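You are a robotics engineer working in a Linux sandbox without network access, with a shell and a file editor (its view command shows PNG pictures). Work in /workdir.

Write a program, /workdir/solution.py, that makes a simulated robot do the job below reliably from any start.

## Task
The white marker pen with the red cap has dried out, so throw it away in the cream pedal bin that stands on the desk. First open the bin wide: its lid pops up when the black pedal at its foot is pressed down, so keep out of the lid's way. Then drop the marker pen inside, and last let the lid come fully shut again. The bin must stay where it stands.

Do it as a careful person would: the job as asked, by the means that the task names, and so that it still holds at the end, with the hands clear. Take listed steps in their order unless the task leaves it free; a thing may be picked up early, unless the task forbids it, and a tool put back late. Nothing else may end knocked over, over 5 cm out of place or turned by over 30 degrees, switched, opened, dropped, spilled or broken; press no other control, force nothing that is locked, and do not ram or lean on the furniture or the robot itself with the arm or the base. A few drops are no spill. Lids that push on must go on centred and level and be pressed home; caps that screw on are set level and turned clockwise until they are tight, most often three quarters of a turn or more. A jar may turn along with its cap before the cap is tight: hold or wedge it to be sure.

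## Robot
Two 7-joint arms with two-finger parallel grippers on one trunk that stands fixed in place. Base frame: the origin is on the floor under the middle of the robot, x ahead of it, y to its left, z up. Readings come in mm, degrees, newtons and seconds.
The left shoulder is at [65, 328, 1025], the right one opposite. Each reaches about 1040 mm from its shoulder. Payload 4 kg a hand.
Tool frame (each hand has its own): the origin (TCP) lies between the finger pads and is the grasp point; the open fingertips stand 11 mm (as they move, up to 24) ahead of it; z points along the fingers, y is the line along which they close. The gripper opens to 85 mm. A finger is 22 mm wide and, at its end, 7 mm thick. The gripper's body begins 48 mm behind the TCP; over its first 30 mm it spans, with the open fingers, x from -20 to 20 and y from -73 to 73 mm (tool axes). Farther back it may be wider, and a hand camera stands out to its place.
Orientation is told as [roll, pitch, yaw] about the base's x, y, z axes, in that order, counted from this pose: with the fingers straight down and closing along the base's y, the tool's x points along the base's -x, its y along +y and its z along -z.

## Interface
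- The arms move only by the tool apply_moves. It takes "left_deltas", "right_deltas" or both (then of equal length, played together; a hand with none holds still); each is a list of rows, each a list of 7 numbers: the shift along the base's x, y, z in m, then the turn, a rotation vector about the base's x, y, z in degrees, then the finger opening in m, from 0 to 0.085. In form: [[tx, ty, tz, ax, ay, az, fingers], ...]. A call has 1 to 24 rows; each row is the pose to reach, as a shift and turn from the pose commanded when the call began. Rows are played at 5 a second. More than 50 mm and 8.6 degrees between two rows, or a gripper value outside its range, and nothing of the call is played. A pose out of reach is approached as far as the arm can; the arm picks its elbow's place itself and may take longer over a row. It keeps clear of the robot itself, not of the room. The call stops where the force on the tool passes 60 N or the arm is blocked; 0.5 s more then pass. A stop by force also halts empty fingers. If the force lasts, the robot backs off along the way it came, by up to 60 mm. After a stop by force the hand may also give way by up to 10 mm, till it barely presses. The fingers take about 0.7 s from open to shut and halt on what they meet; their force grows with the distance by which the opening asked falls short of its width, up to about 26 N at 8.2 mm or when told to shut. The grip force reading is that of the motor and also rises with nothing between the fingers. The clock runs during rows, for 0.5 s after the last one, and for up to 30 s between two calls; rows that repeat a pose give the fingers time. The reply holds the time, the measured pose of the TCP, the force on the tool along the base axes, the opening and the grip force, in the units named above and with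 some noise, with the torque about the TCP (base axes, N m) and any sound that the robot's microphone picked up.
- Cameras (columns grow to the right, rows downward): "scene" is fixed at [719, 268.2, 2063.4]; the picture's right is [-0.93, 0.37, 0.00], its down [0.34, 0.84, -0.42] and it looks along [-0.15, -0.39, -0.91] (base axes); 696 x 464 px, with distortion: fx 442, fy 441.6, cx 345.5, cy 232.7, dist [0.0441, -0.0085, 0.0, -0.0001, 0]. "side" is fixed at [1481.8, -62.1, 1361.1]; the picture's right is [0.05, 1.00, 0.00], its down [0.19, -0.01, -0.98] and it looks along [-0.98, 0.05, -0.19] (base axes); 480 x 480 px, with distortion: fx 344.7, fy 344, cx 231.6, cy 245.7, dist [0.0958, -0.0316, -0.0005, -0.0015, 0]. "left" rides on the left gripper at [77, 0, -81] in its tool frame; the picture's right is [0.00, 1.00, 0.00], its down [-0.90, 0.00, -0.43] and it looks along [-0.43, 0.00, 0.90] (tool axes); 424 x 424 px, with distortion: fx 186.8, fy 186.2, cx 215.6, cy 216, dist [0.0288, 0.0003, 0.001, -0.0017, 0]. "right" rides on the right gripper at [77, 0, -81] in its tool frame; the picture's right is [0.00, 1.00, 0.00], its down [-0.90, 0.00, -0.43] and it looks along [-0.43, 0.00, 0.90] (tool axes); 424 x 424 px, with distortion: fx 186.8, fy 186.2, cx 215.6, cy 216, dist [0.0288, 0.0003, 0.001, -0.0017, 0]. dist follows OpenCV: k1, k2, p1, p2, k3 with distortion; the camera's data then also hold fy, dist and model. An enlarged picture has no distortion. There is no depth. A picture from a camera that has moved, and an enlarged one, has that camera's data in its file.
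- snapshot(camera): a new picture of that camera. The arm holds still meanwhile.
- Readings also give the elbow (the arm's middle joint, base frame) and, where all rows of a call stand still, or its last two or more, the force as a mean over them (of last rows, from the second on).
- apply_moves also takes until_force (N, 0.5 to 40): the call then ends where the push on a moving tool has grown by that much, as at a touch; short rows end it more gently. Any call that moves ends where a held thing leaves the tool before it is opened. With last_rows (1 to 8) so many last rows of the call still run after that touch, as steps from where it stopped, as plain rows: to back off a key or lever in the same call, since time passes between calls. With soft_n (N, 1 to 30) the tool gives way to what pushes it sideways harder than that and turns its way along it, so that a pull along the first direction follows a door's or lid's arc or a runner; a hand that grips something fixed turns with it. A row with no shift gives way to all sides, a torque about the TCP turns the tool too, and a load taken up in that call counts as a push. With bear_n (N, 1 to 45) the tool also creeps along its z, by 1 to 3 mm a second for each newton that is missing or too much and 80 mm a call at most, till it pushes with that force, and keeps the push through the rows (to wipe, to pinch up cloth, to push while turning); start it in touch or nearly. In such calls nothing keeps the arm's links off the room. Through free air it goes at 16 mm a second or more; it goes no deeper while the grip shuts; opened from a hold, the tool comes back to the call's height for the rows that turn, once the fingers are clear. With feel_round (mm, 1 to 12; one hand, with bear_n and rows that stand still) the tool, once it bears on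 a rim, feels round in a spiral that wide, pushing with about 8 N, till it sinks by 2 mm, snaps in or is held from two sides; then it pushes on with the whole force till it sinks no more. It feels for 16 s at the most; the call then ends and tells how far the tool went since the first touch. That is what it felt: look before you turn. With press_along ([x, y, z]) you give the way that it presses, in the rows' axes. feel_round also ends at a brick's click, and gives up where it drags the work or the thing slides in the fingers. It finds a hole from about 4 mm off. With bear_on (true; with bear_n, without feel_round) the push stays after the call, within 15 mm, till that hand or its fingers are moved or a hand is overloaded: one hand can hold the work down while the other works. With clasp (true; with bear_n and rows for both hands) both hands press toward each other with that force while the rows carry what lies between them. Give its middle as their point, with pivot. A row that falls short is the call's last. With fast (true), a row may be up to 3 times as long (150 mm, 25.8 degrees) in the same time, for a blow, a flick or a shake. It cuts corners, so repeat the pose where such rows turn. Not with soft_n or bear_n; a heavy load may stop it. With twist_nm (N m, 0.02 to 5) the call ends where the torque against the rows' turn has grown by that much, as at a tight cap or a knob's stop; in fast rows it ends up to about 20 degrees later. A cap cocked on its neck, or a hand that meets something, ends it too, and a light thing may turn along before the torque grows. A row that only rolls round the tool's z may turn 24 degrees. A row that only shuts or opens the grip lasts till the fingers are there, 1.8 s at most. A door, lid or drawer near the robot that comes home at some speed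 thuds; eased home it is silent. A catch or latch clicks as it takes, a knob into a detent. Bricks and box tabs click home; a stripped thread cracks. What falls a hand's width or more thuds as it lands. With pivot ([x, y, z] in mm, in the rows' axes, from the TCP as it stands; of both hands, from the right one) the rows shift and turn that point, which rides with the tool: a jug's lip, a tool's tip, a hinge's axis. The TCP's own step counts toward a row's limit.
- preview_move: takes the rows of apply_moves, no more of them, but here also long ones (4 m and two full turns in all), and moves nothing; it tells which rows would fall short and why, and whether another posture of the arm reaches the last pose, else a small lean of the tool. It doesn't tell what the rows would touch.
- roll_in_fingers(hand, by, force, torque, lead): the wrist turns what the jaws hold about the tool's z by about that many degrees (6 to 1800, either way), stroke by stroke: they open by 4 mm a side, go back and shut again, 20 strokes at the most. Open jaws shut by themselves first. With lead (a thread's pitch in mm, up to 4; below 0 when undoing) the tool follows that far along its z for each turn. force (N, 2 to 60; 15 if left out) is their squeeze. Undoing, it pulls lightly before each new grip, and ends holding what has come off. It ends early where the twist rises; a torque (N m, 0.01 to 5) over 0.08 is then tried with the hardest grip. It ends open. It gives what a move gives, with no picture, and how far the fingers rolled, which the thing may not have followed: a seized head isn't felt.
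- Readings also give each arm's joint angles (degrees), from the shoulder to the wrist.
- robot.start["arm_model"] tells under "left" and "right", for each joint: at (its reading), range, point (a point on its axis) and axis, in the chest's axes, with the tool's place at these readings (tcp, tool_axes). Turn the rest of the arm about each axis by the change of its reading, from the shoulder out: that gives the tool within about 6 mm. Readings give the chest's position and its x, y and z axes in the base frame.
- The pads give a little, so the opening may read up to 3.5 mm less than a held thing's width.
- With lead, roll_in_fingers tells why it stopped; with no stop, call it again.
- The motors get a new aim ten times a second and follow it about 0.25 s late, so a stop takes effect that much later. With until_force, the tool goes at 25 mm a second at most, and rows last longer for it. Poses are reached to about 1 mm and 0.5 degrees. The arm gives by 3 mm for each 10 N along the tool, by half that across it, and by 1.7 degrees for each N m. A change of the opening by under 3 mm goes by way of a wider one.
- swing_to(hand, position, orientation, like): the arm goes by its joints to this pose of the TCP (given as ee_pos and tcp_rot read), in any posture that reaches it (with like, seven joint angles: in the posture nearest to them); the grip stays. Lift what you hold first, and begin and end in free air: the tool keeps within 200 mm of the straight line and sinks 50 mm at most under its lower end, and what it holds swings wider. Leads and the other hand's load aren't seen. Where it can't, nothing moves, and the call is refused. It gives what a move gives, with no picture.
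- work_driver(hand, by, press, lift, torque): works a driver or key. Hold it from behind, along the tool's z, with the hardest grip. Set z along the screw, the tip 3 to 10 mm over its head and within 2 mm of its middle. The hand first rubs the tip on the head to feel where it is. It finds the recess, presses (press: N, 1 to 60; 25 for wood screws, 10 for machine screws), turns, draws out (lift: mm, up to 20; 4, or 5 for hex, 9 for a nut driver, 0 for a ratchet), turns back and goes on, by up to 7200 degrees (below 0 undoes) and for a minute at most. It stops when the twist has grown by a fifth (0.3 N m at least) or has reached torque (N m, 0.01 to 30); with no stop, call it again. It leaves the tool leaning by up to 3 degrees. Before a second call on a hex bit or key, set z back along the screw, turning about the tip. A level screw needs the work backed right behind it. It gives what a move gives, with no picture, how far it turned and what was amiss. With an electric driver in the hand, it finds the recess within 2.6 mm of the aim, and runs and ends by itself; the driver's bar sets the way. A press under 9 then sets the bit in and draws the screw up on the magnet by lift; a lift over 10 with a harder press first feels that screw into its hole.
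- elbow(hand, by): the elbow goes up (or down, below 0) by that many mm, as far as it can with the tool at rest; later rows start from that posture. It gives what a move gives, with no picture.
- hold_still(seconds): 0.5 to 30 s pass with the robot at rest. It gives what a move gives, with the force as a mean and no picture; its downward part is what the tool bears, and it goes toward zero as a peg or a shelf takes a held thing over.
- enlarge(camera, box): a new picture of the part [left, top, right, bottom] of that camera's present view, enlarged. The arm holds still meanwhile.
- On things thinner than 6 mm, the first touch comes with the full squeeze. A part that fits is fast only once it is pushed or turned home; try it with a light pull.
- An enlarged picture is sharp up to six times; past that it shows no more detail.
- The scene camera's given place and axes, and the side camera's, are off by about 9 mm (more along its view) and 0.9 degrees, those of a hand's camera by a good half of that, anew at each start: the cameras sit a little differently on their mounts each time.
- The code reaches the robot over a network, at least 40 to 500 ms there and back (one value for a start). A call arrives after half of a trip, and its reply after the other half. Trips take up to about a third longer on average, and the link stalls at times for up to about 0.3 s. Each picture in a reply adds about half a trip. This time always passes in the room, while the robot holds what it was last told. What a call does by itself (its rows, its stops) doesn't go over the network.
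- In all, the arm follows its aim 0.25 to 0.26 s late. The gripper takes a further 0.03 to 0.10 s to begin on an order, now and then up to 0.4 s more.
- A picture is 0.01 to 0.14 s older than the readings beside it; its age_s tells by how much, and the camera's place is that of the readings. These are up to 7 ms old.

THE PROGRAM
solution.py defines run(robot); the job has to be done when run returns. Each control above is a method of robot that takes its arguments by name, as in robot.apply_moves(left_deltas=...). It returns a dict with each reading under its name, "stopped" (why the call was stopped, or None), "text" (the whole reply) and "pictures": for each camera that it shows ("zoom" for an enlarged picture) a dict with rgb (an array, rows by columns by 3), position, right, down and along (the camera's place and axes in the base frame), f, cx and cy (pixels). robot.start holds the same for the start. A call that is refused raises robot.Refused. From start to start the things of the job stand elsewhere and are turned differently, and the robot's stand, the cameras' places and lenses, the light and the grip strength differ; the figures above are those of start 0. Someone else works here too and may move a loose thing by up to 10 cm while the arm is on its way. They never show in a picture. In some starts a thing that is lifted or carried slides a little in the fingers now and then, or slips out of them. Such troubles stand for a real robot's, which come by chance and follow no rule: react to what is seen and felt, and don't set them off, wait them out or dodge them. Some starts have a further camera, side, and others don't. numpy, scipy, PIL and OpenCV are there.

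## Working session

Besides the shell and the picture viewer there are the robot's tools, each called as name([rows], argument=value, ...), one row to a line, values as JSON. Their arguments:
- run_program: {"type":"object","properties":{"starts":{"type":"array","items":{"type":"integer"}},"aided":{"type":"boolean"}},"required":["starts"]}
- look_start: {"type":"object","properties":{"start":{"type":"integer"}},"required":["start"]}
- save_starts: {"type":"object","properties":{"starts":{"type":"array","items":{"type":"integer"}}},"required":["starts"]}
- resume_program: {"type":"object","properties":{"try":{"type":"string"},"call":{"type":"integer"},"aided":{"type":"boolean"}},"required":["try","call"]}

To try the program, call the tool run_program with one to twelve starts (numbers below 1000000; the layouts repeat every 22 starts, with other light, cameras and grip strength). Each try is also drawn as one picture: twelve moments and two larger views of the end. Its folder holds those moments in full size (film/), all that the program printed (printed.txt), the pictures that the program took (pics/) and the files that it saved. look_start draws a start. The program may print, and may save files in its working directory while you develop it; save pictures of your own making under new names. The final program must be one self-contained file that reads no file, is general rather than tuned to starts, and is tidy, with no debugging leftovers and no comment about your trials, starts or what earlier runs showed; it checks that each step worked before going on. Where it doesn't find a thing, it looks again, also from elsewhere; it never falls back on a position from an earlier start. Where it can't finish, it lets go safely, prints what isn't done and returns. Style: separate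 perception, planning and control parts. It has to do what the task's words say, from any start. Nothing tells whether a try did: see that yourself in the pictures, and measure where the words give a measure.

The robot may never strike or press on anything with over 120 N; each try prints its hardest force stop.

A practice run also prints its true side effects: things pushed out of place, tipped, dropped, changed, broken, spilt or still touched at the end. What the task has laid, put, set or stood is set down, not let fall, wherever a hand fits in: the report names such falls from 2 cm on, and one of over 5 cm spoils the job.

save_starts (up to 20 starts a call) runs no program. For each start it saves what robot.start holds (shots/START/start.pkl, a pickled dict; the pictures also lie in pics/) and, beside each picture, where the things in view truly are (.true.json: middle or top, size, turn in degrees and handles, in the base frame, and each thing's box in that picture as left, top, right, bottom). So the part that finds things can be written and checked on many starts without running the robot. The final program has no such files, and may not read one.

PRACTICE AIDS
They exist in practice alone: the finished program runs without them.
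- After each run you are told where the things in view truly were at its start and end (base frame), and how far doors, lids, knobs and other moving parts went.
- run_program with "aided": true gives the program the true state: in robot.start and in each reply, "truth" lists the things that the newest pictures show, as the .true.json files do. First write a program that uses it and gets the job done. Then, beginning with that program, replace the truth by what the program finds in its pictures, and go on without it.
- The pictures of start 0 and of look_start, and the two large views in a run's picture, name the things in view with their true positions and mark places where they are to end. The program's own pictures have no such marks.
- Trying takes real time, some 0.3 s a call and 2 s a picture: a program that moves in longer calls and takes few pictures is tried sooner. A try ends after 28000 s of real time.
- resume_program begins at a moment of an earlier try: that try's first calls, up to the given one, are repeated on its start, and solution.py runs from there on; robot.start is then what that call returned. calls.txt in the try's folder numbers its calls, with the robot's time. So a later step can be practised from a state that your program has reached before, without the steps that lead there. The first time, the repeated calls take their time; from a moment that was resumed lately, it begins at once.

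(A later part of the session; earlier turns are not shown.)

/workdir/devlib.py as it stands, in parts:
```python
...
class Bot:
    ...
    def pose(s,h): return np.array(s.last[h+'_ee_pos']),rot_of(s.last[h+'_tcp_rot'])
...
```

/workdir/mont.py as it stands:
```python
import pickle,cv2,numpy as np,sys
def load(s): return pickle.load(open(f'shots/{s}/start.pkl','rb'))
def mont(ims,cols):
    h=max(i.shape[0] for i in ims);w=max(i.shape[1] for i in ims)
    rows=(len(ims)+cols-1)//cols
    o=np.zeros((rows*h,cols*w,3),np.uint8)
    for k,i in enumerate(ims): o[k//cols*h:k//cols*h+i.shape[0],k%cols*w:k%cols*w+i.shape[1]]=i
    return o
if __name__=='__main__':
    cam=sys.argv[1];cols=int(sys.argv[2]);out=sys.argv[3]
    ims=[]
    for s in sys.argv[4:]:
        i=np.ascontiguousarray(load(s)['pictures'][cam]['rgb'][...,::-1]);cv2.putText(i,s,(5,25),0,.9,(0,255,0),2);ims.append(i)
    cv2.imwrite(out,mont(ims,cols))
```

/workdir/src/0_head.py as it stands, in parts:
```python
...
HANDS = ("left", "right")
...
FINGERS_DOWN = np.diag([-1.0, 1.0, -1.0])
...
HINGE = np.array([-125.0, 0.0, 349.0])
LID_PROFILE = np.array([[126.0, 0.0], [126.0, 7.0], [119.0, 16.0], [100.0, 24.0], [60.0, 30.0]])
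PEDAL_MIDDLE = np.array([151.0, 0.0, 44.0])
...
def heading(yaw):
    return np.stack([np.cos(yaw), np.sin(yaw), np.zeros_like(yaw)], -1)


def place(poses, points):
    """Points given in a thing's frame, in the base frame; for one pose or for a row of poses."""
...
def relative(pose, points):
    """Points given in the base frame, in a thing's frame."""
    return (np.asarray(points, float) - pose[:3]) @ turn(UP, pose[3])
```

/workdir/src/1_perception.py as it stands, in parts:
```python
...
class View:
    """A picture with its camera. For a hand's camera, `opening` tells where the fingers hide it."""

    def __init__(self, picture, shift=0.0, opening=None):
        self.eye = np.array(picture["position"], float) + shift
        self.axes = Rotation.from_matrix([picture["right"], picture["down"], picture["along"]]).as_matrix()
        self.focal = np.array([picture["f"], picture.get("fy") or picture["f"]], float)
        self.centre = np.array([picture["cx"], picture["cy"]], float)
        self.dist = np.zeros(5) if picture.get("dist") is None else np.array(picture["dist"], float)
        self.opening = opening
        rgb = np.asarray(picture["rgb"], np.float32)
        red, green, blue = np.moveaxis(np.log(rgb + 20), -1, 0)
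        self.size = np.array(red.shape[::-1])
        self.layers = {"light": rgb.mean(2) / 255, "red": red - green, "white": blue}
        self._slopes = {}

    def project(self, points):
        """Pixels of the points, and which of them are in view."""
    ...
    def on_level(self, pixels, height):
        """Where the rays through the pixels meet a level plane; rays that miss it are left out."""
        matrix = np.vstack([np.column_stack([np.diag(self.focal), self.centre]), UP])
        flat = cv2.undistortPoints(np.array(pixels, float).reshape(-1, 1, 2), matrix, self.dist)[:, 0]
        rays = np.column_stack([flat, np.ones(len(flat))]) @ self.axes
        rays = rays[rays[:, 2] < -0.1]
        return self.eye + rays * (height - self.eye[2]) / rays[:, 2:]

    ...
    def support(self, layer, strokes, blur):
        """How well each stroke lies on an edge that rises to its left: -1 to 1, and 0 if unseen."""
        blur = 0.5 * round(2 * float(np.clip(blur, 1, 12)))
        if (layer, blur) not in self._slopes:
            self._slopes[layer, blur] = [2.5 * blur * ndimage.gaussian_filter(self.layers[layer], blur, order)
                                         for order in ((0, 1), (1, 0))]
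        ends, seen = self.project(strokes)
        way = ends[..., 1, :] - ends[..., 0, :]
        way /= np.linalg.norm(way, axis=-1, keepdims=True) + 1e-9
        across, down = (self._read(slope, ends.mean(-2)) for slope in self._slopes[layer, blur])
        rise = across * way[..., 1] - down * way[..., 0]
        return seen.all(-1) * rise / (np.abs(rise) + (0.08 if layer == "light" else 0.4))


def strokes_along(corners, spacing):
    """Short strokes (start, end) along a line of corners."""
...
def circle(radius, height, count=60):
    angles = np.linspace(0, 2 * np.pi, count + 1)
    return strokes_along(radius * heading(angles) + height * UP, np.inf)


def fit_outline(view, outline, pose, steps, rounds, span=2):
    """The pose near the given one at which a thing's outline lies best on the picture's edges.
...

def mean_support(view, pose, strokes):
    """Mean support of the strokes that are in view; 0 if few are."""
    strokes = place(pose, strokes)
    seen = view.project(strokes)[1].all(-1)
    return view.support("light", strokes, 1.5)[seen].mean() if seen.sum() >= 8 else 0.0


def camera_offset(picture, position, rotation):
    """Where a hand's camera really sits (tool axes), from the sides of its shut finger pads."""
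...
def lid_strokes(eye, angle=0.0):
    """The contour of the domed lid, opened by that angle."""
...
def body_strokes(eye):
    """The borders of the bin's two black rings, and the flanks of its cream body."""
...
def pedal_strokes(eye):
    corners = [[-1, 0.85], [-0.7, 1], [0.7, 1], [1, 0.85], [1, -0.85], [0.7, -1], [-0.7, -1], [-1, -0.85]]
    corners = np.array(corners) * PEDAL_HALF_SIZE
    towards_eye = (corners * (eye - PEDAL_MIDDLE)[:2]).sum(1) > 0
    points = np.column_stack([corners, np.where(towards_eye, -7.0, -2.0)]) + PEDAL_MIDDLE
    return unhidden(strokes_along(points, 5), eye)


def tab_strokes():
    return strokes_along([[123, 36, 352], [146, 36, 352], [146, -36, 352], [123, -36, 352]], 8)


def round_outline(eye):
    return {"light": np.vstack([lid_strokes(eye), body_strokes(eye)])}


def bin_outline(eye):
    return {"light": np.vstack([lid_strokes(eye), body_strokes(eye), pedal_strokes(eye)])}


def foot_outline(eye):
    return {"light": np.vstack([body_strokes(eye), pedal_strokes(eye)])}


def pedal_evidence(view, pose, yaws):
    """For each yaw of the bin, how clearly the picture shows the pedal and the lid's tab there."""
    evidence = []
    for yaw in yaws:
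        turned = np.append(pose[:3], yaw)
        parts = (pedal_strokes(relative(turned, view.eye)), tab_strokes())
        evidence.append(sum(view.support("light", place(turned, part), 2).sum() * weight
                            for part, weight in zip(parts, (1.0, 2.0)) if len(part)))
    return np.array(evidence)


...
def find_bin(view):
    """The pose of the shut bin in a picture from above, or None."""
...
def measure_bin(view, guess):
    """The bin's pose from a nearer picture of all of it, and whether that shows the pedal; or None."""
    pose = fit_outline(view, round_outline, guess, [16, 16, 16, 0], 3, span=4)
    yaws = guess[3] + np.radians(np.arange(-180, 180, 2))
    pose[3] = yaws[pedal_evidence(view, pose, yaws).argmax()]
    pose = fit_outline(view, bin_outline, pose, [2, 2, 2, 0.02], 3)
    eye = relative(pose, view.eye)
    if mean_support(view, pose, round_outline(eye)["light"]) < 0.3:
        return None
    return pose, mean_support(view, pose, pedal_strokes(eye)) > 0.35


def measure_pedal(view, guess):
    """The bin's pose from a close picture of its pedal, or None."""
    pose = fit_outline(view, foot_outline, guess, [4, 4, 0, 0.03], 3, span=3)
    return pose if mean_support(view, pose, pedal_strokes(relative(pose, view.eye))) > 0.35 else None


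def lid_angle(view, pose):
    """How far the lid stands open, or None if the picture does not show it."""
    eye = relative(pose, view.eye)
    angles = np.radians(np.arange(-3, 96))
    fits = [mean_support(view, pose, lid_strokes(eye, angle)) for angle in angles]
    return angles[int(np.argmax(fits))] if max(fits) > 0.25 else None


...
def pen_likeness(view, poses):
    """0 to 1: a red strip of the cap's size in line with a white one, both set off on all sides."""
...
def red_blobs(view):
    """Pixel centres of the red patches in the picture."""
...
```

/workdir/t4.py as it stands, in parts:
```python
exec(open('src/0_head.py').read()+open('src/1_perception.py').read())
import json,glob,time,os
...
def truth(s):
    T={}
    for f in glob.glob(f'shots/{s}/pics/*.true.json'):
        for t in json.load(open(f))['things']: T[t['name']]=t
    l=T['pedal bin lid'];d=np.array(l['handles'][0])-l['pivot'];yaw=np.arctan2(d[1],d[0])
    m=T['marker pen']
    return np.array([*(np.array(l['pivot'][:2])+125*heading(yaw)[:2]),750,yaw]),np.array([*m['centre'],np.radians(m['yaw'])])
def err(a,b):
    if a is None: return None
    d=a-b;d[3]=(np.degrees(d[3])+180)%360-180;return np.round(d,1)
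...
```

View /workdir/v/a.png

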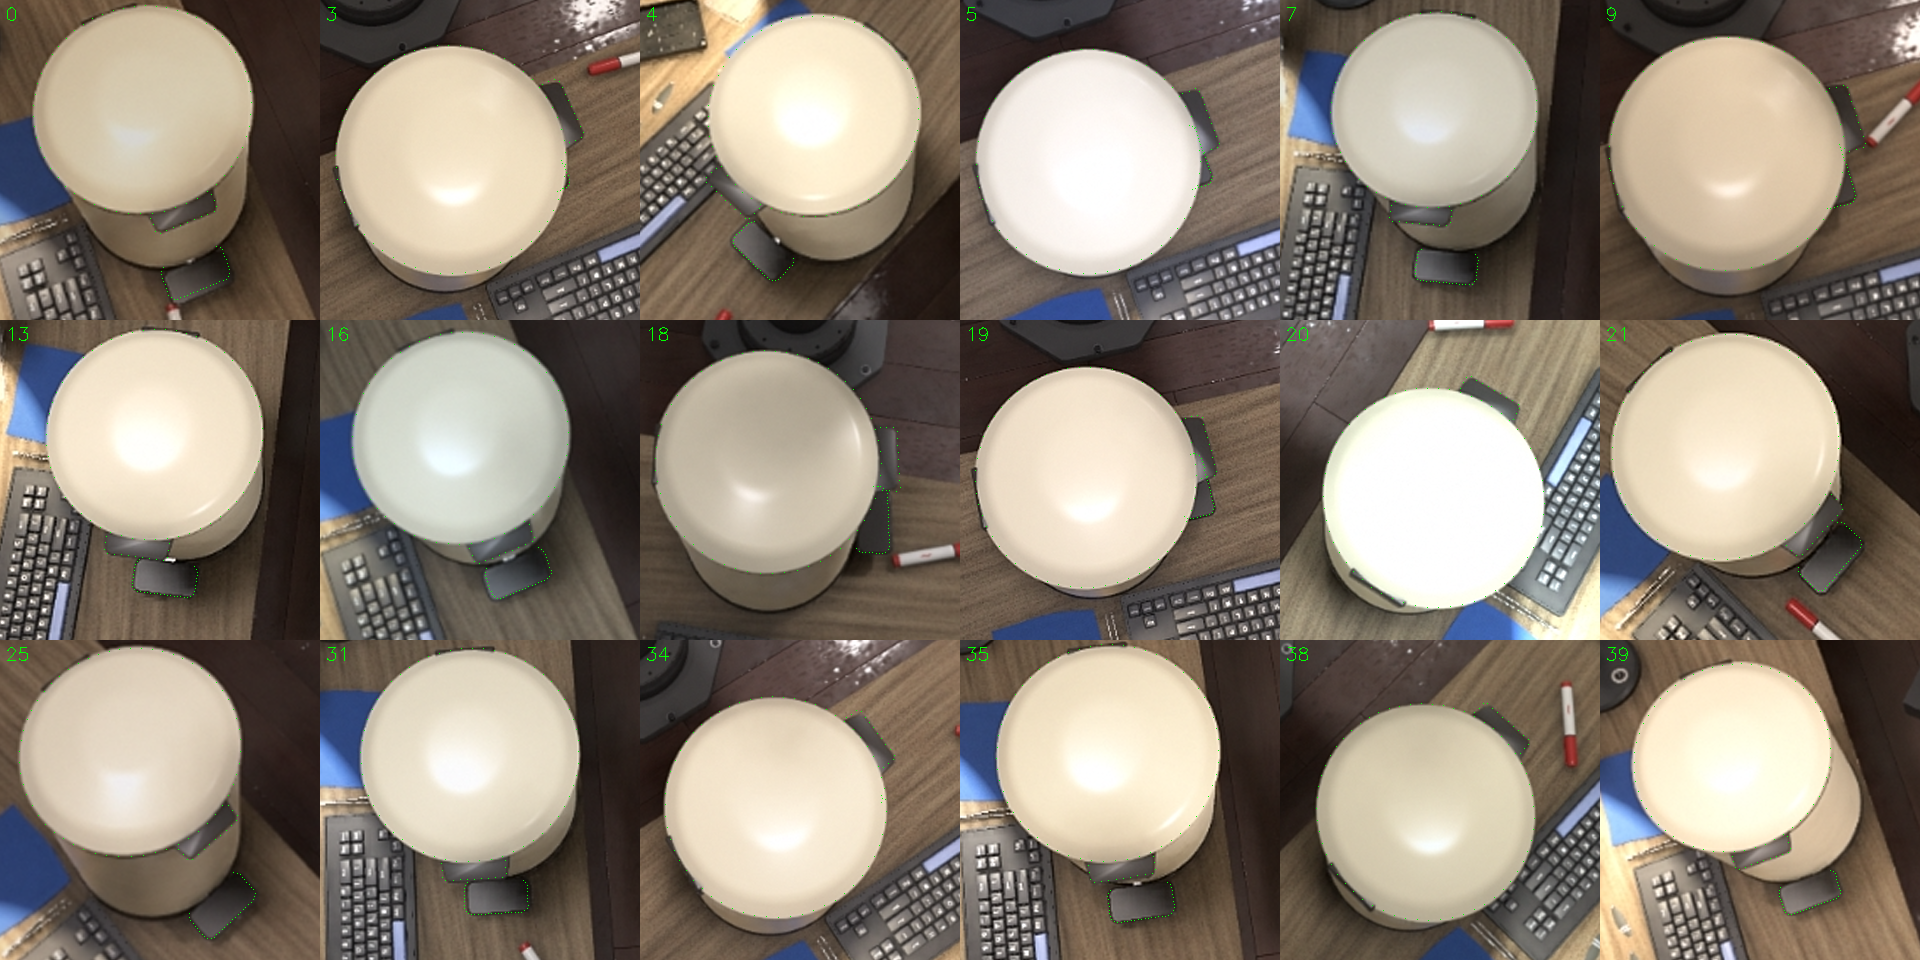

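```bash
cd /workdir; python3 - <<'E'
import re
p='src/1_perception.py';s=open(p).read()
s=s.replace('''        self.layers = {"light": rgb.mean(2) / 255, "red": red - green, "white": blue}
''','''        tint = np.maximum(red - blue, blue - red - 0.3)
        self.layers = {"light": rgb.mean(2) / 255, "red": red - green, "white": blue, "tint": tint}
''')
s=s.replace('''(0.08 if layer == "light" else 0.4))''','''self.CLEAR_STEP[layer])''')
s=s.replace('''    def __init__(self, picture, shift=0.0, opening=None):''','''    CLEAR_STEP = {"light": 0.08, "tint": 0.12, "red": 0.4, "white": 0.4}

    def __init__(self, picture, shift=0.0, opening=None):''')
s=s.replace('''view.support("light", place(turned, part), 2)''','''view.support("tint", place(turned, part), 1.5)''')
s=s.replace("[[123, 36, 352], [146, 36, 352], [146, -36, 352], [123, -36, 352]], 8)","[[127, 37, 352], [146, 37, 352], [146, -37, 352], [127, -37, 352]], 5)")
s=s.replace("zip(parts, (1.0, 2.0))","zip(parts, (1.0, 1.5))")
open(p,'w').write(s)
p='src/0_head.py';s=open(p).read()
s=s.replace("[[126.0, 0.0], [126.0, 7.0], [119.0, 16.0]","[[124.5, 0.0], [124.0, 7.0], [118.0, 16.0]")
open(p,'w').write(s)
E
python3 t4.py
```

```text
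0 [ -5.  16. -35.   0.] 0.78 ev 31.6/9.0 [ -7.   26.9 -35.   -0.7] 0.55 1.2s 0.3s
1 [-28.  -15.  -12.5   0. ] 0.77 ev 37.1/12.5 [-31.6 -14.3 -12.5  -0.7] 0.72 1.3s 0.4s
2 [-11. -17.   0.   2.] 0.71 ev 22.1/11.7 [-10.  -22.6   0.   -1.1] 0.77 1.3s 0.4s
3 [-13. -11.   0.  -2.] 0.79 ev 21.0/10.1 [-13.9 -14.2   0.   -0.3] 0.78 1.1s 0.3s
4 [ 25.    3.  -12.5  -2. ] 0.74 ev 29.6/8.1 [ 29.5   3.6 -12.5   0. ] 0.70 1.1s 0.3s
5 [-15.  -3.   5.   0.] 0.82 ev 21.6/9.3 [-19.1  -1.8   5.   -0.7] 0.81 1.1s 0.3s
6 [ 3.   4.  -2.5  0. ] 0.85 ev 34.1/10.1 [ 7.7  2.1 -2.5 -1. ] 0.77 1.1s 0.3s
7 [ 9. -6.  5.  0.] 0.80 ev 40.4/9.7 [14.4 -4.3  5.  -1.1] 0.70 1.1s 0.3s
8 [ 2.  24.   2.5  0. ] 0.80 ev 36.3/15.0 [ 3.3 25.1  2.5 -0.6] 0.53 1.3s 0.4s
9 [-8.  2.  0.  0.] 0.80 ev 24.6/12.3 [-13.6  -0.7   0.   -0.1] 0.73 1.1s 0.3s
10 [-8.4  8.3  5.   0.1] 0.83 ev 35.3/8.9 [-8.2  7.9  5.  -1.6] 0.75 1.2s 0.3s
11 [-16.  16.   0.   0.] 0.72 ev 26.5/4.8 [-19.8  13.7   0.    0.1] 0.46 1.3s 0.4s
12 [ 12.  13. -10.   0.] 0.74 ev 25.9/12.2 [  8.9  15.9 -10.    0.4] 0.78 1.1s 0.4s
13 [  1. -14. -20.   0.] 0.81 ev 32.2/8.3 [  0.4 -16.4 -20.    0.1] 0.61 1.1s 0.4s
14 [-6.  16.3 15.   0.1] 0.79 ev 35.7/10.9 [-6.3 14.6 15.  -0.3] 0.54 1.1s 0.3s
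15 [-9.  0. -5.  0.] 0.66 ev 34.5/7.3 [-13.2  -1.8  -5.   -0.1] 0.72 1.1s 0.3s
16 [22. 10.  5.  0.] 0.81 ev 31.0/15.6 [28.3 10.9  5.  -0.9] 0.59 1.1s 0.4s
17 [ 19.6   6.6 -22.5  -1. ] 0.72 ev 30.8/11.6 [ 25.2   3.7 -22.5  -0.4] 0.41 1.1s 0.4s
18 [-1.4 26.2  5.  -0.1] 0.78 ev 26.6/11.9 [-3.2 29.3  5.  -0.6] 0.79 1.3s 0.3s
19 [-15.  10.  -5.   0.] 0.83 ev 30.4/14.7 [-12.1  10.9  -5.   -1.4] 0.72 1.6s 0.5s
20 [ -4. -14.   0.   0.] 0.84 ev 16.3/9.1 [ -5.6 -14.3   0.   -1.3] 0.66 1.8s 0.6s
21 [12.  18.   2.5  0. ] 0.83 ev 34.3/9.8 [14.8 18.   2.5 -1. ] 0.50 1.8s 0.3s
22 [14.  6. -5.  2.] 0.82 ev 36.9/9.3 [ 9.8  6.4 -5.   0.9] 0.68 1.1s 0.3s
23 [ 4.   0.  17.5  0. ] 0.82 ev 38.3/8.2 [ 4.6 -1.2 17.5 -0.7] 0.66 1.1s 0.3s
24 [ 16. -11.   0.   2.] 0.64 ev 24.7/12.5 [ 15.2 -13.7   0.   -0.6] 0.74 1.1s 0.3s
25 [-12.   3.   5.   0.] 0.81 ev 37.3/19.7 [-10.1   3.6   5.    0.1] 0.55 1.1s 0.3s
26 [-12.  -8. -10.   0.] 0.79 ev 29.0/10.1 [-13.6  -8.9 -10.    0.4] 0.72 1.3s 0.4s
27 [ -2.  -1. -15.   0.] 0.82 ev 22.2/7.8 [ -3.4   0.7 -15.   -0.9] 0.79 1.1s 0.3s
28 [  5.   8. -15.   2.] 0.70 ev 22.6/6.0 [ -4.7  12.3 -15.    1.3] 0.59 1.1s 0.4s
29 [ 16.  -17.    2.5   0. ] 0.66 ev 21.7/6.3 [ 10.  -24.9   2.5   1. ] 0.75 1.4s 0.4s
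30 [ -2.  12. -10.   2.] 0.82 ev 28.3/14.0 [ -8.5  14.  -10.    0.9] 0.60 1.2s 0.4s
31 [  5. -14.  -5.   2.] 0.81 ev 30.4/7.1 [ -2.8 -17.4  -5.    0.3] 0.78 1.1s 0.4s
32 [-12.4   4.3 -17.5   0.1] 0.83 ev 34.9/7.8 [-16.8   3.7 -17.5  -0.1] 0.76 1.2s 0.4s
33 [-9. -1.  0.  0.] 0.83 ev 33.3/12.7 [-8.4 -0.5  0.  -1.1] 0.59 1.1s 0.3s
34 [ 10. -15.  15.  -2.] 0.83 ev 18.9/8.9 [ 17.5 -20.6  15.   -1.3] 0.78 1.1s 0.3s
35 [-17. -14.   5.   0.] 0.79 ev 39.3/8.1 [-17.2 -14.8   5.   -0.7] 0.74 1.2s 0.5s
36 [-0.   0.3  0.  -1.9] 0.84 ev 40.3/9.4 [ 1.8 -0.1  0.  -0.3] 0.65 1.3s 0.5s
37 [ 8. -9. -5.  0.] 0.81 ev 23.2/8.0 [ 7.9 -9.7 -5.  -0.1] 0.73 1.7s 0.5s
38 [ -7.  18. -15.   0.] 0.79 ev 16.4/7.0 [ -6.7  19.6 -15.   -1.3] 0.78 1.2s 0.4s
39 [-5.4 -9.4  2.5  1. ] 0.81 ev 34.2/9.5 [-11.  -11.    2.5   0. ] 0.67 1.5s 0.4s
```

```bash
cd /workdir; python3 - <<'E'
p='src/1_perception.py';s=open(p).read()
s=s.replace('''    return {"light": np.vstack([lid_strokes(eye), body_strokes(eye), pedal_strokes(eye)])}''','''    return dict(round_outline(eye), tint=pedal_strokes(eye))''')
s=s.replace('''    return {"light": np.vstack([body_strokes(eye), pedal_strokes(eye)])}''','''    return {"light": body_strokes(eye), "tint": pedal_strokes(eye)}''')
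s=s.replace("def mean_support(view, pose, strokes):",'def mean_support(view, pose, strokes, layer="light"):')
s=s.replace('view.support("light", strokes, 1.5)[seen]','view.support(layer, strokes, 1.5)[seen]')
s=s.replace("pedal_strokes(eye)) > 0.35",'pedal_strokes(eye), "tint") > 0.35').replace("pedal_strokes(relative(pose, view.eye))) > 0.35",'pedal_strokes(relative(pose, view.eye)), "tint") > 0.35')
open(p,'w').write(s)
E
cat > t6.py <<'E'
from t4 import *
def scores(v,level):
    blobs=red_blobs(v);out=[]
    yaws = np.radians(np.arange(-180, 180, 4))
    for cap in (v.on_level(blobs,level+9) if len(blobs) else []):
        poses = np.vstack([np.column_stack([cap - back * heading(yaws), yaws]) for back in (38, 44, 50)])
        sc=pen_likeness(v,poses);out.append((sc.max(),poses[sc.argmax()]))
    return out
if __name__=='__main__':
  np.set_printoptions(suppress=True)
  for c in('scene','side','left'):
    A=[];F=[]
    for s in range(40):
        st=load(s);B,P=truth(s);v=View(st['pictures'][c],opening=85 if c=='left' else None)
        o=scores(v,750);A.append(max([a for a,p in o if np.linalg.norm(p[:2]-P[:2])<70]+[0]));F.append(max([a for a,p in o if np.linalg.norm(p[:2]-P[:2])>=100]+[0]))
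    print(c,np.round(np.sort(A),2),np.round(np.sort(F)[-8:],2),np.argsort(F)[-3:])
  for f in['006_start5/a1','006_start5/a2','006_start5/a3']:
    p,_=pickle.load(open(f'runs/{f}.pkl','rb'));v=View(p,opening=85);B=np.array([680,-100,750,np.pi/2])
    for g in ([30,-30,25,.3],[-40,20,-35,2]):
        t=time.time();r=measure_bin(v,B+g);print(f,r and (err(r[0],B),r[1]),time.time()-t)
    b=r[0];e=relative(b,v.eye);print(mean_support(v,b,round_outline(e)['light']),mean_support(v,b,pedal_strokes(e),'tint'),np.degrees(lid_angle(v,b)))
  for f in['003_start5/l1','003_start5/l2','003_start5/l3']:
    p,_=pickle.load(open(f'runs/{f}.pkl','rb'));v=View(p,opening=0);r=measure_pedal(v,B+[8,-8,0,.05]);print(f,err(r,B),r is not None and mean_support(v,r,pedal_strokes(relative(r,v.eye)),'tint'))
  p,_=pickle.load(open(f'runs/004_start5/sc2.pkl','rb'));b=find_bin(View(load(5)['pictures']['scene']));print(np.degrees(lid_angle(View(p),b)))
  p,_=pickle.load(open(f'runs/006_start5/f0z.pkl','rb'));t=time.time();print(camera_offset(p,np.array([400.1, 329.7, 1129.5]),Rotation.from_euler('xyz',[0,.3,0],degrees=True).as_matrix()@FINGERS_DOWN),time.time()-t)
E
python3 t6.py
```

```text
scene [0.47 0.55 0.57 0.58 0.6  0.62 0.63 0.64 0.66 0.67 0.68 0.7  0.72 0.72
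 0.73 0.73 0.74 0.74 0.74 0.75 0.75 0.75 0.75 0.76 0.76 0.77 0.77 0.77
 0.79 0.79 0.8  0.8  0.8  0.8  0.81 0.81 0.82 0.82 0.82 0.82] [0.34 0.34 0.34 0.34 0.35 0.37 0.4  0.44] [37 12 29]
side [0.47 0.55 0.56 0.56 0.59 0.62 0.63 0.63 0.63 0.64 0.64 0.66 0.66 0.68
 0.68 0.68 0.68 0.69 0.7  0.7  0.7  0.71 0.71 0.71 0.71 0.72 0.72 0.73
 0.74 0.75 0.75 0.76 0.78 0.79 0.79 0.79 0.8  0.81 0.81 0.83] [0.   0.   0.   0.   0.01 0.02 0.03 0.03] [16 32 30]
left [0.   0.   0.   0.   0.   0.   0.   0.   0.   0.   0.   0.03 0.12 0.24
 0.37 0.51 0.51 0.52 0.57 0.64 0.68 0.71 0.71 0.71 0.72 0.72 0.73 0.73
 0.73 0.75 0.75 0.75 0.76 0.76 0.76 0.77 0.77 0.77 0.78 0.79] [0.16 0.16 0.16 0.17 0.19 0.19 0.19 0.2 ] [13  4 14]
006_start5/a1 (array([-3. ,  3.5,  5. ,  0.6]), np.True_) 1.3819429874420166
006_start5/a1 (array([-3. ,  3.5,  5. ,  0.6]), np.True_) 0.8420026302337646
0.5821077876481907 0.5568912136534072 0.0
006_start5/a2 (array([-2.5,  2.5,  3. , -0.5]), np.True_) 0.8306467533111572
006_start5/a2 (array([-2.5,  2.5,  3. , -0.5]), np.True_) 0.9937658309936523
0.5493836024782196 0.6083332912611206 0.0
006_start5/a3 (array([-4. ,  1.5,  3. ,  0. ]), np.True_) 1.208343267440796
006_start5/a3 (array([-4. ,  1.5,  3. ,  0. ]), np.True_) 0.9973738193511963
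0.6448852366267854 0.5722338972227792 -1.0
003_start5/l1 [-1.   0.   0.  -0.1] 0.5390790923159571
003_start5/l2 [ 0.   1.   0.  -0.1] 0.5489502213775102
003_start5/l3 None False
69.0
[12.4 -0.4 -5. ] 0.434035062789917
```

```bash
cd /workdir; cat devlib.py > solution.py; cat >> solution.py <<'E'
def run(robot):
    b=Bot(robot)
    b.last=robot.apply_moves(left_deltas=[[0]*7],right_deltas=[[0]*7])
    for h in('left','right'):
        r=robot.enlarge(camera=h,box=[156,205,276,325]);p=r['pictures']['zoom']
        pickle.dump((p,b.pose(h),b.last[h+'_width']),open(h+'.pkl','wb'));cv2.imwrite(h+'.png',p['rgb'][...,::-1])
E
```

```text
(no output)
```

run_program(starts=[0,1,2,3,4,5,9,17], aided=true)

```text
start 0: the program ran to its end; ended at 2 s after 3 calls; force stops 0; side effects: none; picture: runs/007_start0/film.png
truly, at the start (base frame, mm): pedal bin lid middle [680.0, -99.0, 1113.0], turned to -0.0 degrees (shut 0.0, open 94.0); marker pen middle [736.0, 132.0, 759.0], turned 85.0 degrees
truly, at the end (base frame, mm): pedal bin lid middle [680.0, -99.0, 1113.0], turned to -0.0 degrees (shut 0.0, open 94.0); marker pen middle [736.0, 132.0, 759.0], turned 85.0 degrees
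truly, parts that move: pedal bin lid turns from 0 (shut) to 94 (open) degrees: -0 at the start, -0 to -0 on the way, -0 at the end

start 1: the program ran to its end; ended at 2 s after 3 calls; force stops 0; side effects: none; picture: runs/007_start1/film.png
truly, at the start (base frame, mm): pedal bin lid middle [630.0, -49.0, 1113.0], turned to -0.0 degrees (shut 0.0, open 94.0); marker pen middle [684.0, 194.0, 759.0], turned 83.0 degrees
truly, at the end (base frame, mm): pedal bin lid middle [630.0, -49.0, 1113.0], turned to -0.0 degrees (shut 0.0, open 94.0); marker pen middle [684.0, 194.0, 759.0], turned 83.0 degrees
truly, parts that move: pedal bin lid turns from 0 (shut) to 94 (open) degrees: -0 at the start, -0 to -0 on the way, -0 at the end

start 2: the program ran to its end; ended at 2 s after 3 calls; force stops 0; side effects: none; picture: runs/007_start2/film.png
truly, at the start (base frame, mm): pedal bin lid middle [680.0, -49.0, 1113.0], turned to -0.0 degrees (shut 0.0, open 94.0); marker pen middle [697.0, 221.0, 759.0], turned 41.0 degrees
truly, at the end (base frame, mm): pedal bin lid middle [680.0, -49.0, 1113.0], turned to -0.0 degrees (shut 0.0, open 94.0); marker pen middle [697.0, 221.0, 759.0], turned 41.0 degrees
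truly, parts that move: pedal bin lid turns from 0 (shut) to 94 (open) degrees: -0 at the start, -0 to -0 on the way, -0 at the end

start 3: the program ran to its end; ended at 2 s after 3 calls; force stops 0; side effects: none; picture: runs/007_start3/film.png
truly, at the start (base frame, mm): pedal bin lid middle [680.0, -99.0, 1113.0], turned to -0.0 degrees (shut 0.0, open 94.0); marker pen middle [581.0, 246.0, 759.0], turned -96.0 degrees
truly, at the end (base frame, mm): pedal bin lid middle [680.0, -99.0, 1113.0], turned to -0.0 degrees (shut 0.0, open 94.0); marker pen middle [581.0, 246.0, 759.0], turned -96.0 degrees
truly, parts that move: pedal bin lid turns from 0 (shut) to 94 (open) degrees: -0 at the start, -0 to -0 on the way, -0 at the end

start 4: the program ran to its end; ended at 2 s after 3 calls; force stops 0; side effects: none; picture: runs/007_start4/film.png
truly, at the start (base frame, mm): pedal bin lid middle [630.0, -99.0, 1113.0], turned to -0.0 degrees (shut 0.0, open 94.0); marker pen middle [592.0, 211.0, 759.0], turned -76.0 degrees; insulating tape middle [610.0, 400.0, 759.0], turned 90.0 degrees
truly, at the end (base frame, mm): pedal bin lid middle [630.0, -99.0, 1113.0], turned to -0.0 degrees (shut 0.0, open 94.0); marker pen middle [592.0, 211.0, 759.0], turned -76.0 degrees; insulating tape middle [610.0, 400.0, 759.0], turned 90.0 degrees
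truly, parts that move: pedal bin lid turns from 0 (shut) to 94 (open) degrees: -0 at the start, -0 to -0 on the way, -0 at the end

start 5: the program ran to its end; ended at 2 s after 3 calls; force stops 0; side effects: none; picture: runs/007_start5/film.png
truly, at the start (base frame, mm): pedal bin lid middle [680.0, -99.0, 1113.0], turned to -0.0 degrees (shut 0.0, open 94.0); marker pen middle [615.0, 293.0, 759.0], turned -29.0 degrees
truly, at the end (base frame, mm): pedal bin lid middle [680.0, -99.0, 1113.0], turned to -0.0 degrees (shut 0.0, open 94.0); marker pen middle [615.0, 293.0, 759.0], turned -29.0 degrees
truly, parts that move: pedal bin lid turns from 0 (shut) to 94 (open) degrees: -0 at the start, -0 to -0 on the way, -0 at the end

start 9: the program ran to its end; ended at 2 s after 3 calls; force stops 0; side effects: none; picture: runs/007_start9/film.png
truly, at the start (base frame, mm): pedal bin lid middle [680.0, -99.0, 1113.0], turned to -0.0 degrees (shut 0.0, open 94.0); marker pen middle [618.0, 180.0, 759.0], turned 121.0 degrees
truly, at the end (base frame, mm): pedal bin lid middle [680.0, -99.0, 1113.0], turned to -0.0 degrees (shut 0.0, open 94.0); marker pen middle [618.0, 180.0, 759.0], turned 121.0 degrees
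truly, parts that move: pedal bin lid turns from 0 (shut) to 94 (open) degrees: -0 at the start, -0 to -0 on the way, -0 at the end

start 17: the program ran to its end; ended at 2 s after 3 calls; force stops 0; side effects: none; picture: runs/007_start17/film.png
truly, at the start (base frame, mm): pedal bin lid middle [411.0, -551.0, 1113.0], turned to -0.0 degrees (shut 0.0, open 94.0); marker pen middle [638.0, -229.0, 759.0], turned 135.0 degrees; desk lamp arm middle [480.0, -887.0, 1063.0], turned to -0.0 degrees (shut 0.0, open 80.0); pedal bin middle [410.0, -552.0, 922.0], turned 135.0 degrees
truly, at the end (base frame, mm): pedal bin lid middle [411.0, -551.0, 1113.0], turned to -0.0 degrees (shut 0.0, open 94.0); marker pen middle [638.0, -229.0, 759.0], turned 135.0 degrees; desk lamp arm middle [480.0, -887.0, 1063.0], turned to -0.0 degrees (shut 0.0, open 80.0); pedal bin middle [410.0, -552.0, 922.0], turned 135.0 degrees
truly, parts that move: pedal bin lid turns from 0 (shut) to 94 (open) degrees: -0 at the start, -0 to -0 on the way, -0 at the end; desk lamp arm turns from 0 (shut) to 80 (open) degrees: -0 at the start, -0 to -0 on the way, -0 at the end
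```

```bash
cd /workdir; cat > t7.py <<'E'
from t4 import *
import pickle
np.set_printoptions(suppress=True)
ims=[]
for s in [0,1,2,3,4,5,9,17]:
  for h in HANDS:
    p,(pos,R),w=pickle.load(open(f'runs/007_start{s}/{h}.pkl','rb'))
    o=camera_offset(p,pos,R);print(s,h,w,o)
    v=View(p,shift=R@(o if o is not None else np.zeros(3)));im=(255*(p['rgb'][...,::-1]/255)**.7).astype(np.uint8)
    for a,b in((0.9,6.5),(-6.5,-.9)):
        P=v.project(pos+np.array([[11,a,-13.5],[11,b,-13.5],[11,b,24],[11,a,24]])@R.T)[0]
        for x in P: cv2.circle(im,tuple(np.int32(x+.5)),2,(0,255,0),-1)
    ims.append(im[:,100:324])
cv2.imwrite('v/a.png',mont(ims,8))
E
python3 t7.py
```

```text
0 left 0.0 [9.  5.  3.2]
0 right 0.0 [  1.2  -0.  -12.4]
1 left 0.3 [ 6.8 -6.2 -9.8]
1 right 0.0 [  8.4   4.4 -12.2]
2 left 0.0 [11.6 -2.8 -9.8]
2 right 0.1 [  9.2  -1.8 -11.2]
3 left 0.0 [ 13.   -2.4 -10.8]
3 right 0.3 [ 6.8  5.2 -7.6]
4 left 0.0 [  4.8  -1.4 -13.2]
4 right 0.0 [  9.    0.4 -13.2]
5 left 0.0 [11.  -0.  -4.6]
5 right 0.2 [ 9.2 -4.  -8.6]
9 left 0.3 [ 12.   -4.6 -11.2]
9 right 0.0 [ 10.    2.4 -12.2]
17 left 0.1 [  9.   -0.  -11.4]
17 right 0.0 [ 0.4 -3.8 -2.8]
```

View /workdir/v/a.png

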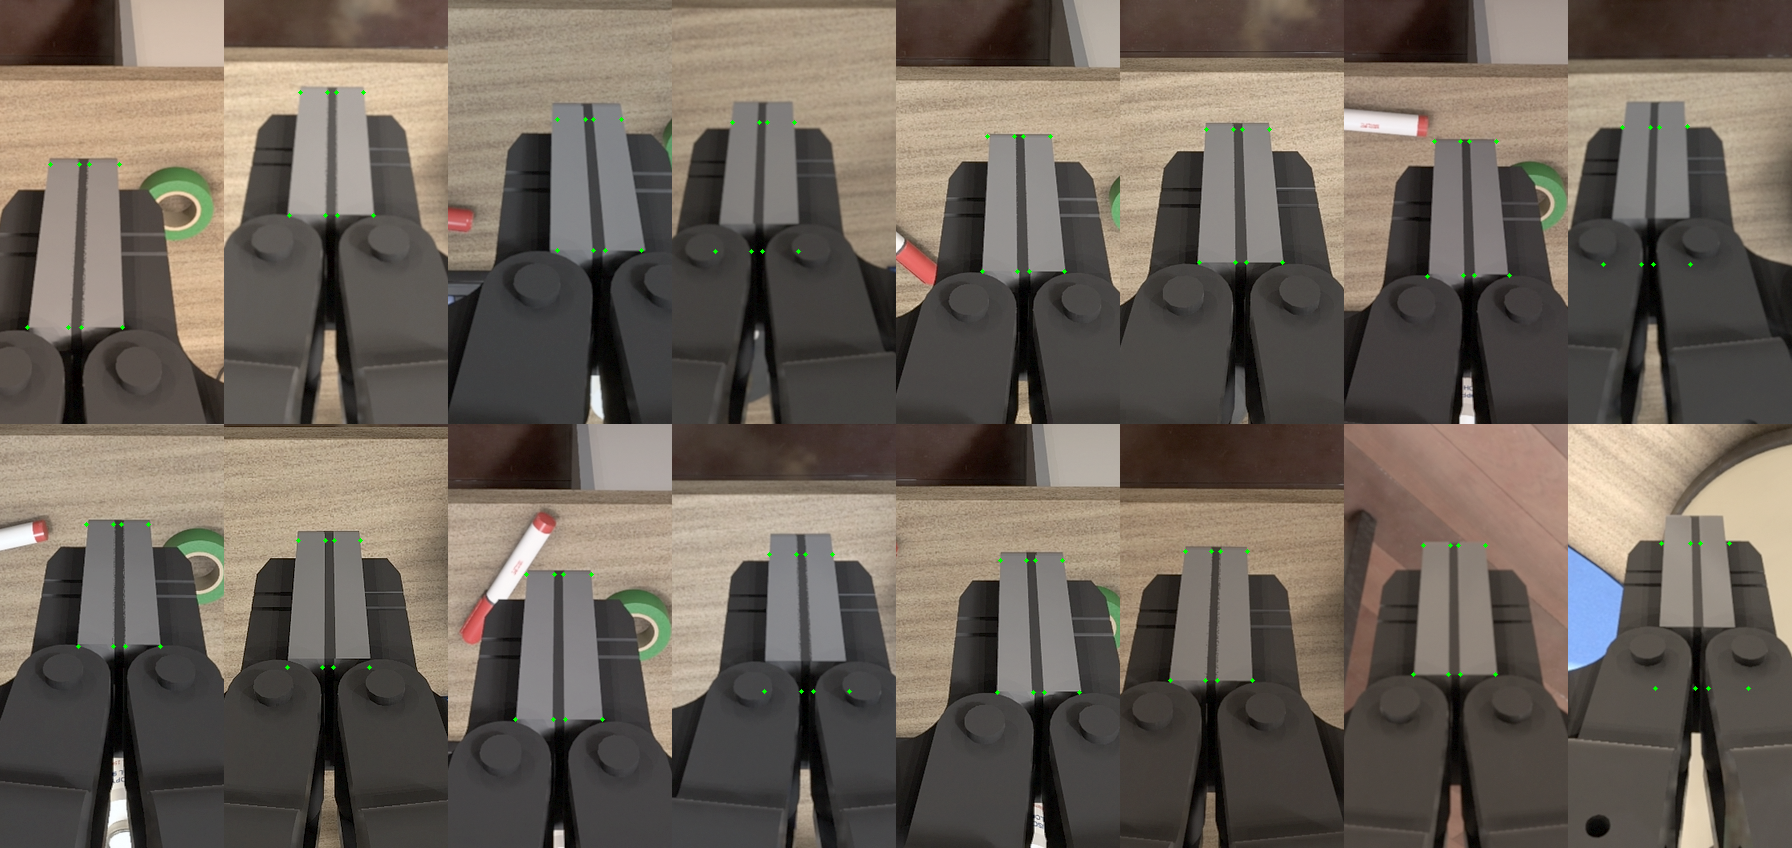

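```bash
cd /workdir; cat > t8.py <<'E'
from t4 import *
import pickle
np.set_printoptions(suppress=True,precision=2)
V=[]
for s in [0,1,2,3,4,5,9,17]:
  for h in HANDS:
    p,(pos,R),w=pickle.load(open(f'runs/007_start{s}/{h}.pkl','rb'))
    V.append(View(dict(p, position=(p["position"] - pos) @ R,**{a: p[a] @ R for a in ("right", "down", "along")})))
def pads(g):
    i,o,z0,z1,zb=g
    L=[[[11,i,z1],[11,i,z0],[11,o,z0],[11,o,zb]],[[11,-o,zb],[11,-o,z0],[11,-i,z0],[11,-i,z1]]]
    return np.vstack([strokes_along(l,1.5) for l in L])
def tip(g): return np.vstack([strokes_along([[11,-g[1],g[3]],[11,g[1],g[3]]],1)])
g=np.array([.8,5.8,-11,22,16.])
print(V[0].eye)
for it in range(4):
    P=np.array([fit_outline(v,lambda e:{'light':np.vstack([pads(g),tip(g)])},np.zeros(4),[1.6,1.6,1.6,0],4,span=9) for v in V])
    print(g,P.mean(0),P.std(0))
    Q=P-P.mean(0)
    # keep image, move geometry so mean offset vanishes
    e=V[0].eye;m=P.mean(0)[:3]
    def tr(y,z): x=np.array([11,y,z])+m*[1,0,1];return e*[1,0,1]+(x-e*[1,0,1])*(11-e[0])/(x[0]-e[0])
    g=np.array([tr(g[0],5)[1],tr(g[1],5)[1],tr(0,g[2])[2],tr(0,g[3])[2],g[4]])
    P=np.array([fit_outline(v,lambda e:{'light':np.vstack([pads(g),tip(g)])},np.zeros(4),[1.6,1.6,1.6,0],4,span=9) for v in V])
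    for k,st in enumerate([.05,.1,.3,.3]):
        c=[g+np.eye(5)[k]*d*st for d in range(-5,6)]
        g=c[np.argmax([sum(v.support('light',place(p,np.vstack([pads(x),tip(x)])),1).mean() for v,p in zip(V,P)) for x in c])]
print(g);print(-P[:,:3].T)
E
python3 t8.py
```

```text
[ 76.6   -0.07 -81.8 ]
[  0.8   5.8 -11.   22.   16. ] [ 1.14  0.46 -0.28  0.  ] [3.95 2.92 6.19 0.  ]
[  0.76   5.8  -10.33  23.55  16.  ] [ 0.66  0.51 -0.43  0.  ] [3.79 2.96 6.5  0.  ]
[  0.77   5.86 -10.03  24.2   16.  ] [-0.01  0.51 -0.06  0.  ] [3.86 2.96 6.37 0.  ]
[  0.77   5.76 -10.11  24.11  16.  ] [ 0.62  0.49 -0.94  0.  ] [3.77 2.97 6.54 0.  ]
[  0.78   5.82 -10.36  24.19  16.  ]
[[  1.2  -7.6  -8.6   3.6   5.2  -1.2   3.8   1.   -2.6  -0.    2.2  -0.4
   -0.8   1.    3.6  -2. ]
 [  4.4  -0.   -4.8   4.2  -2.6  -1.6  -2.2   4.8  -1.4   0.2  -0.   -3.6
   -3.8   2.   -0.   -3.6]
 [ 12.4   1.    9.8 -12.8  -1.2   2.8   2.   -7.8  -2.   -2.    6.8  -1.2
    5.6   0.4  -2.8  -9.2]]
```

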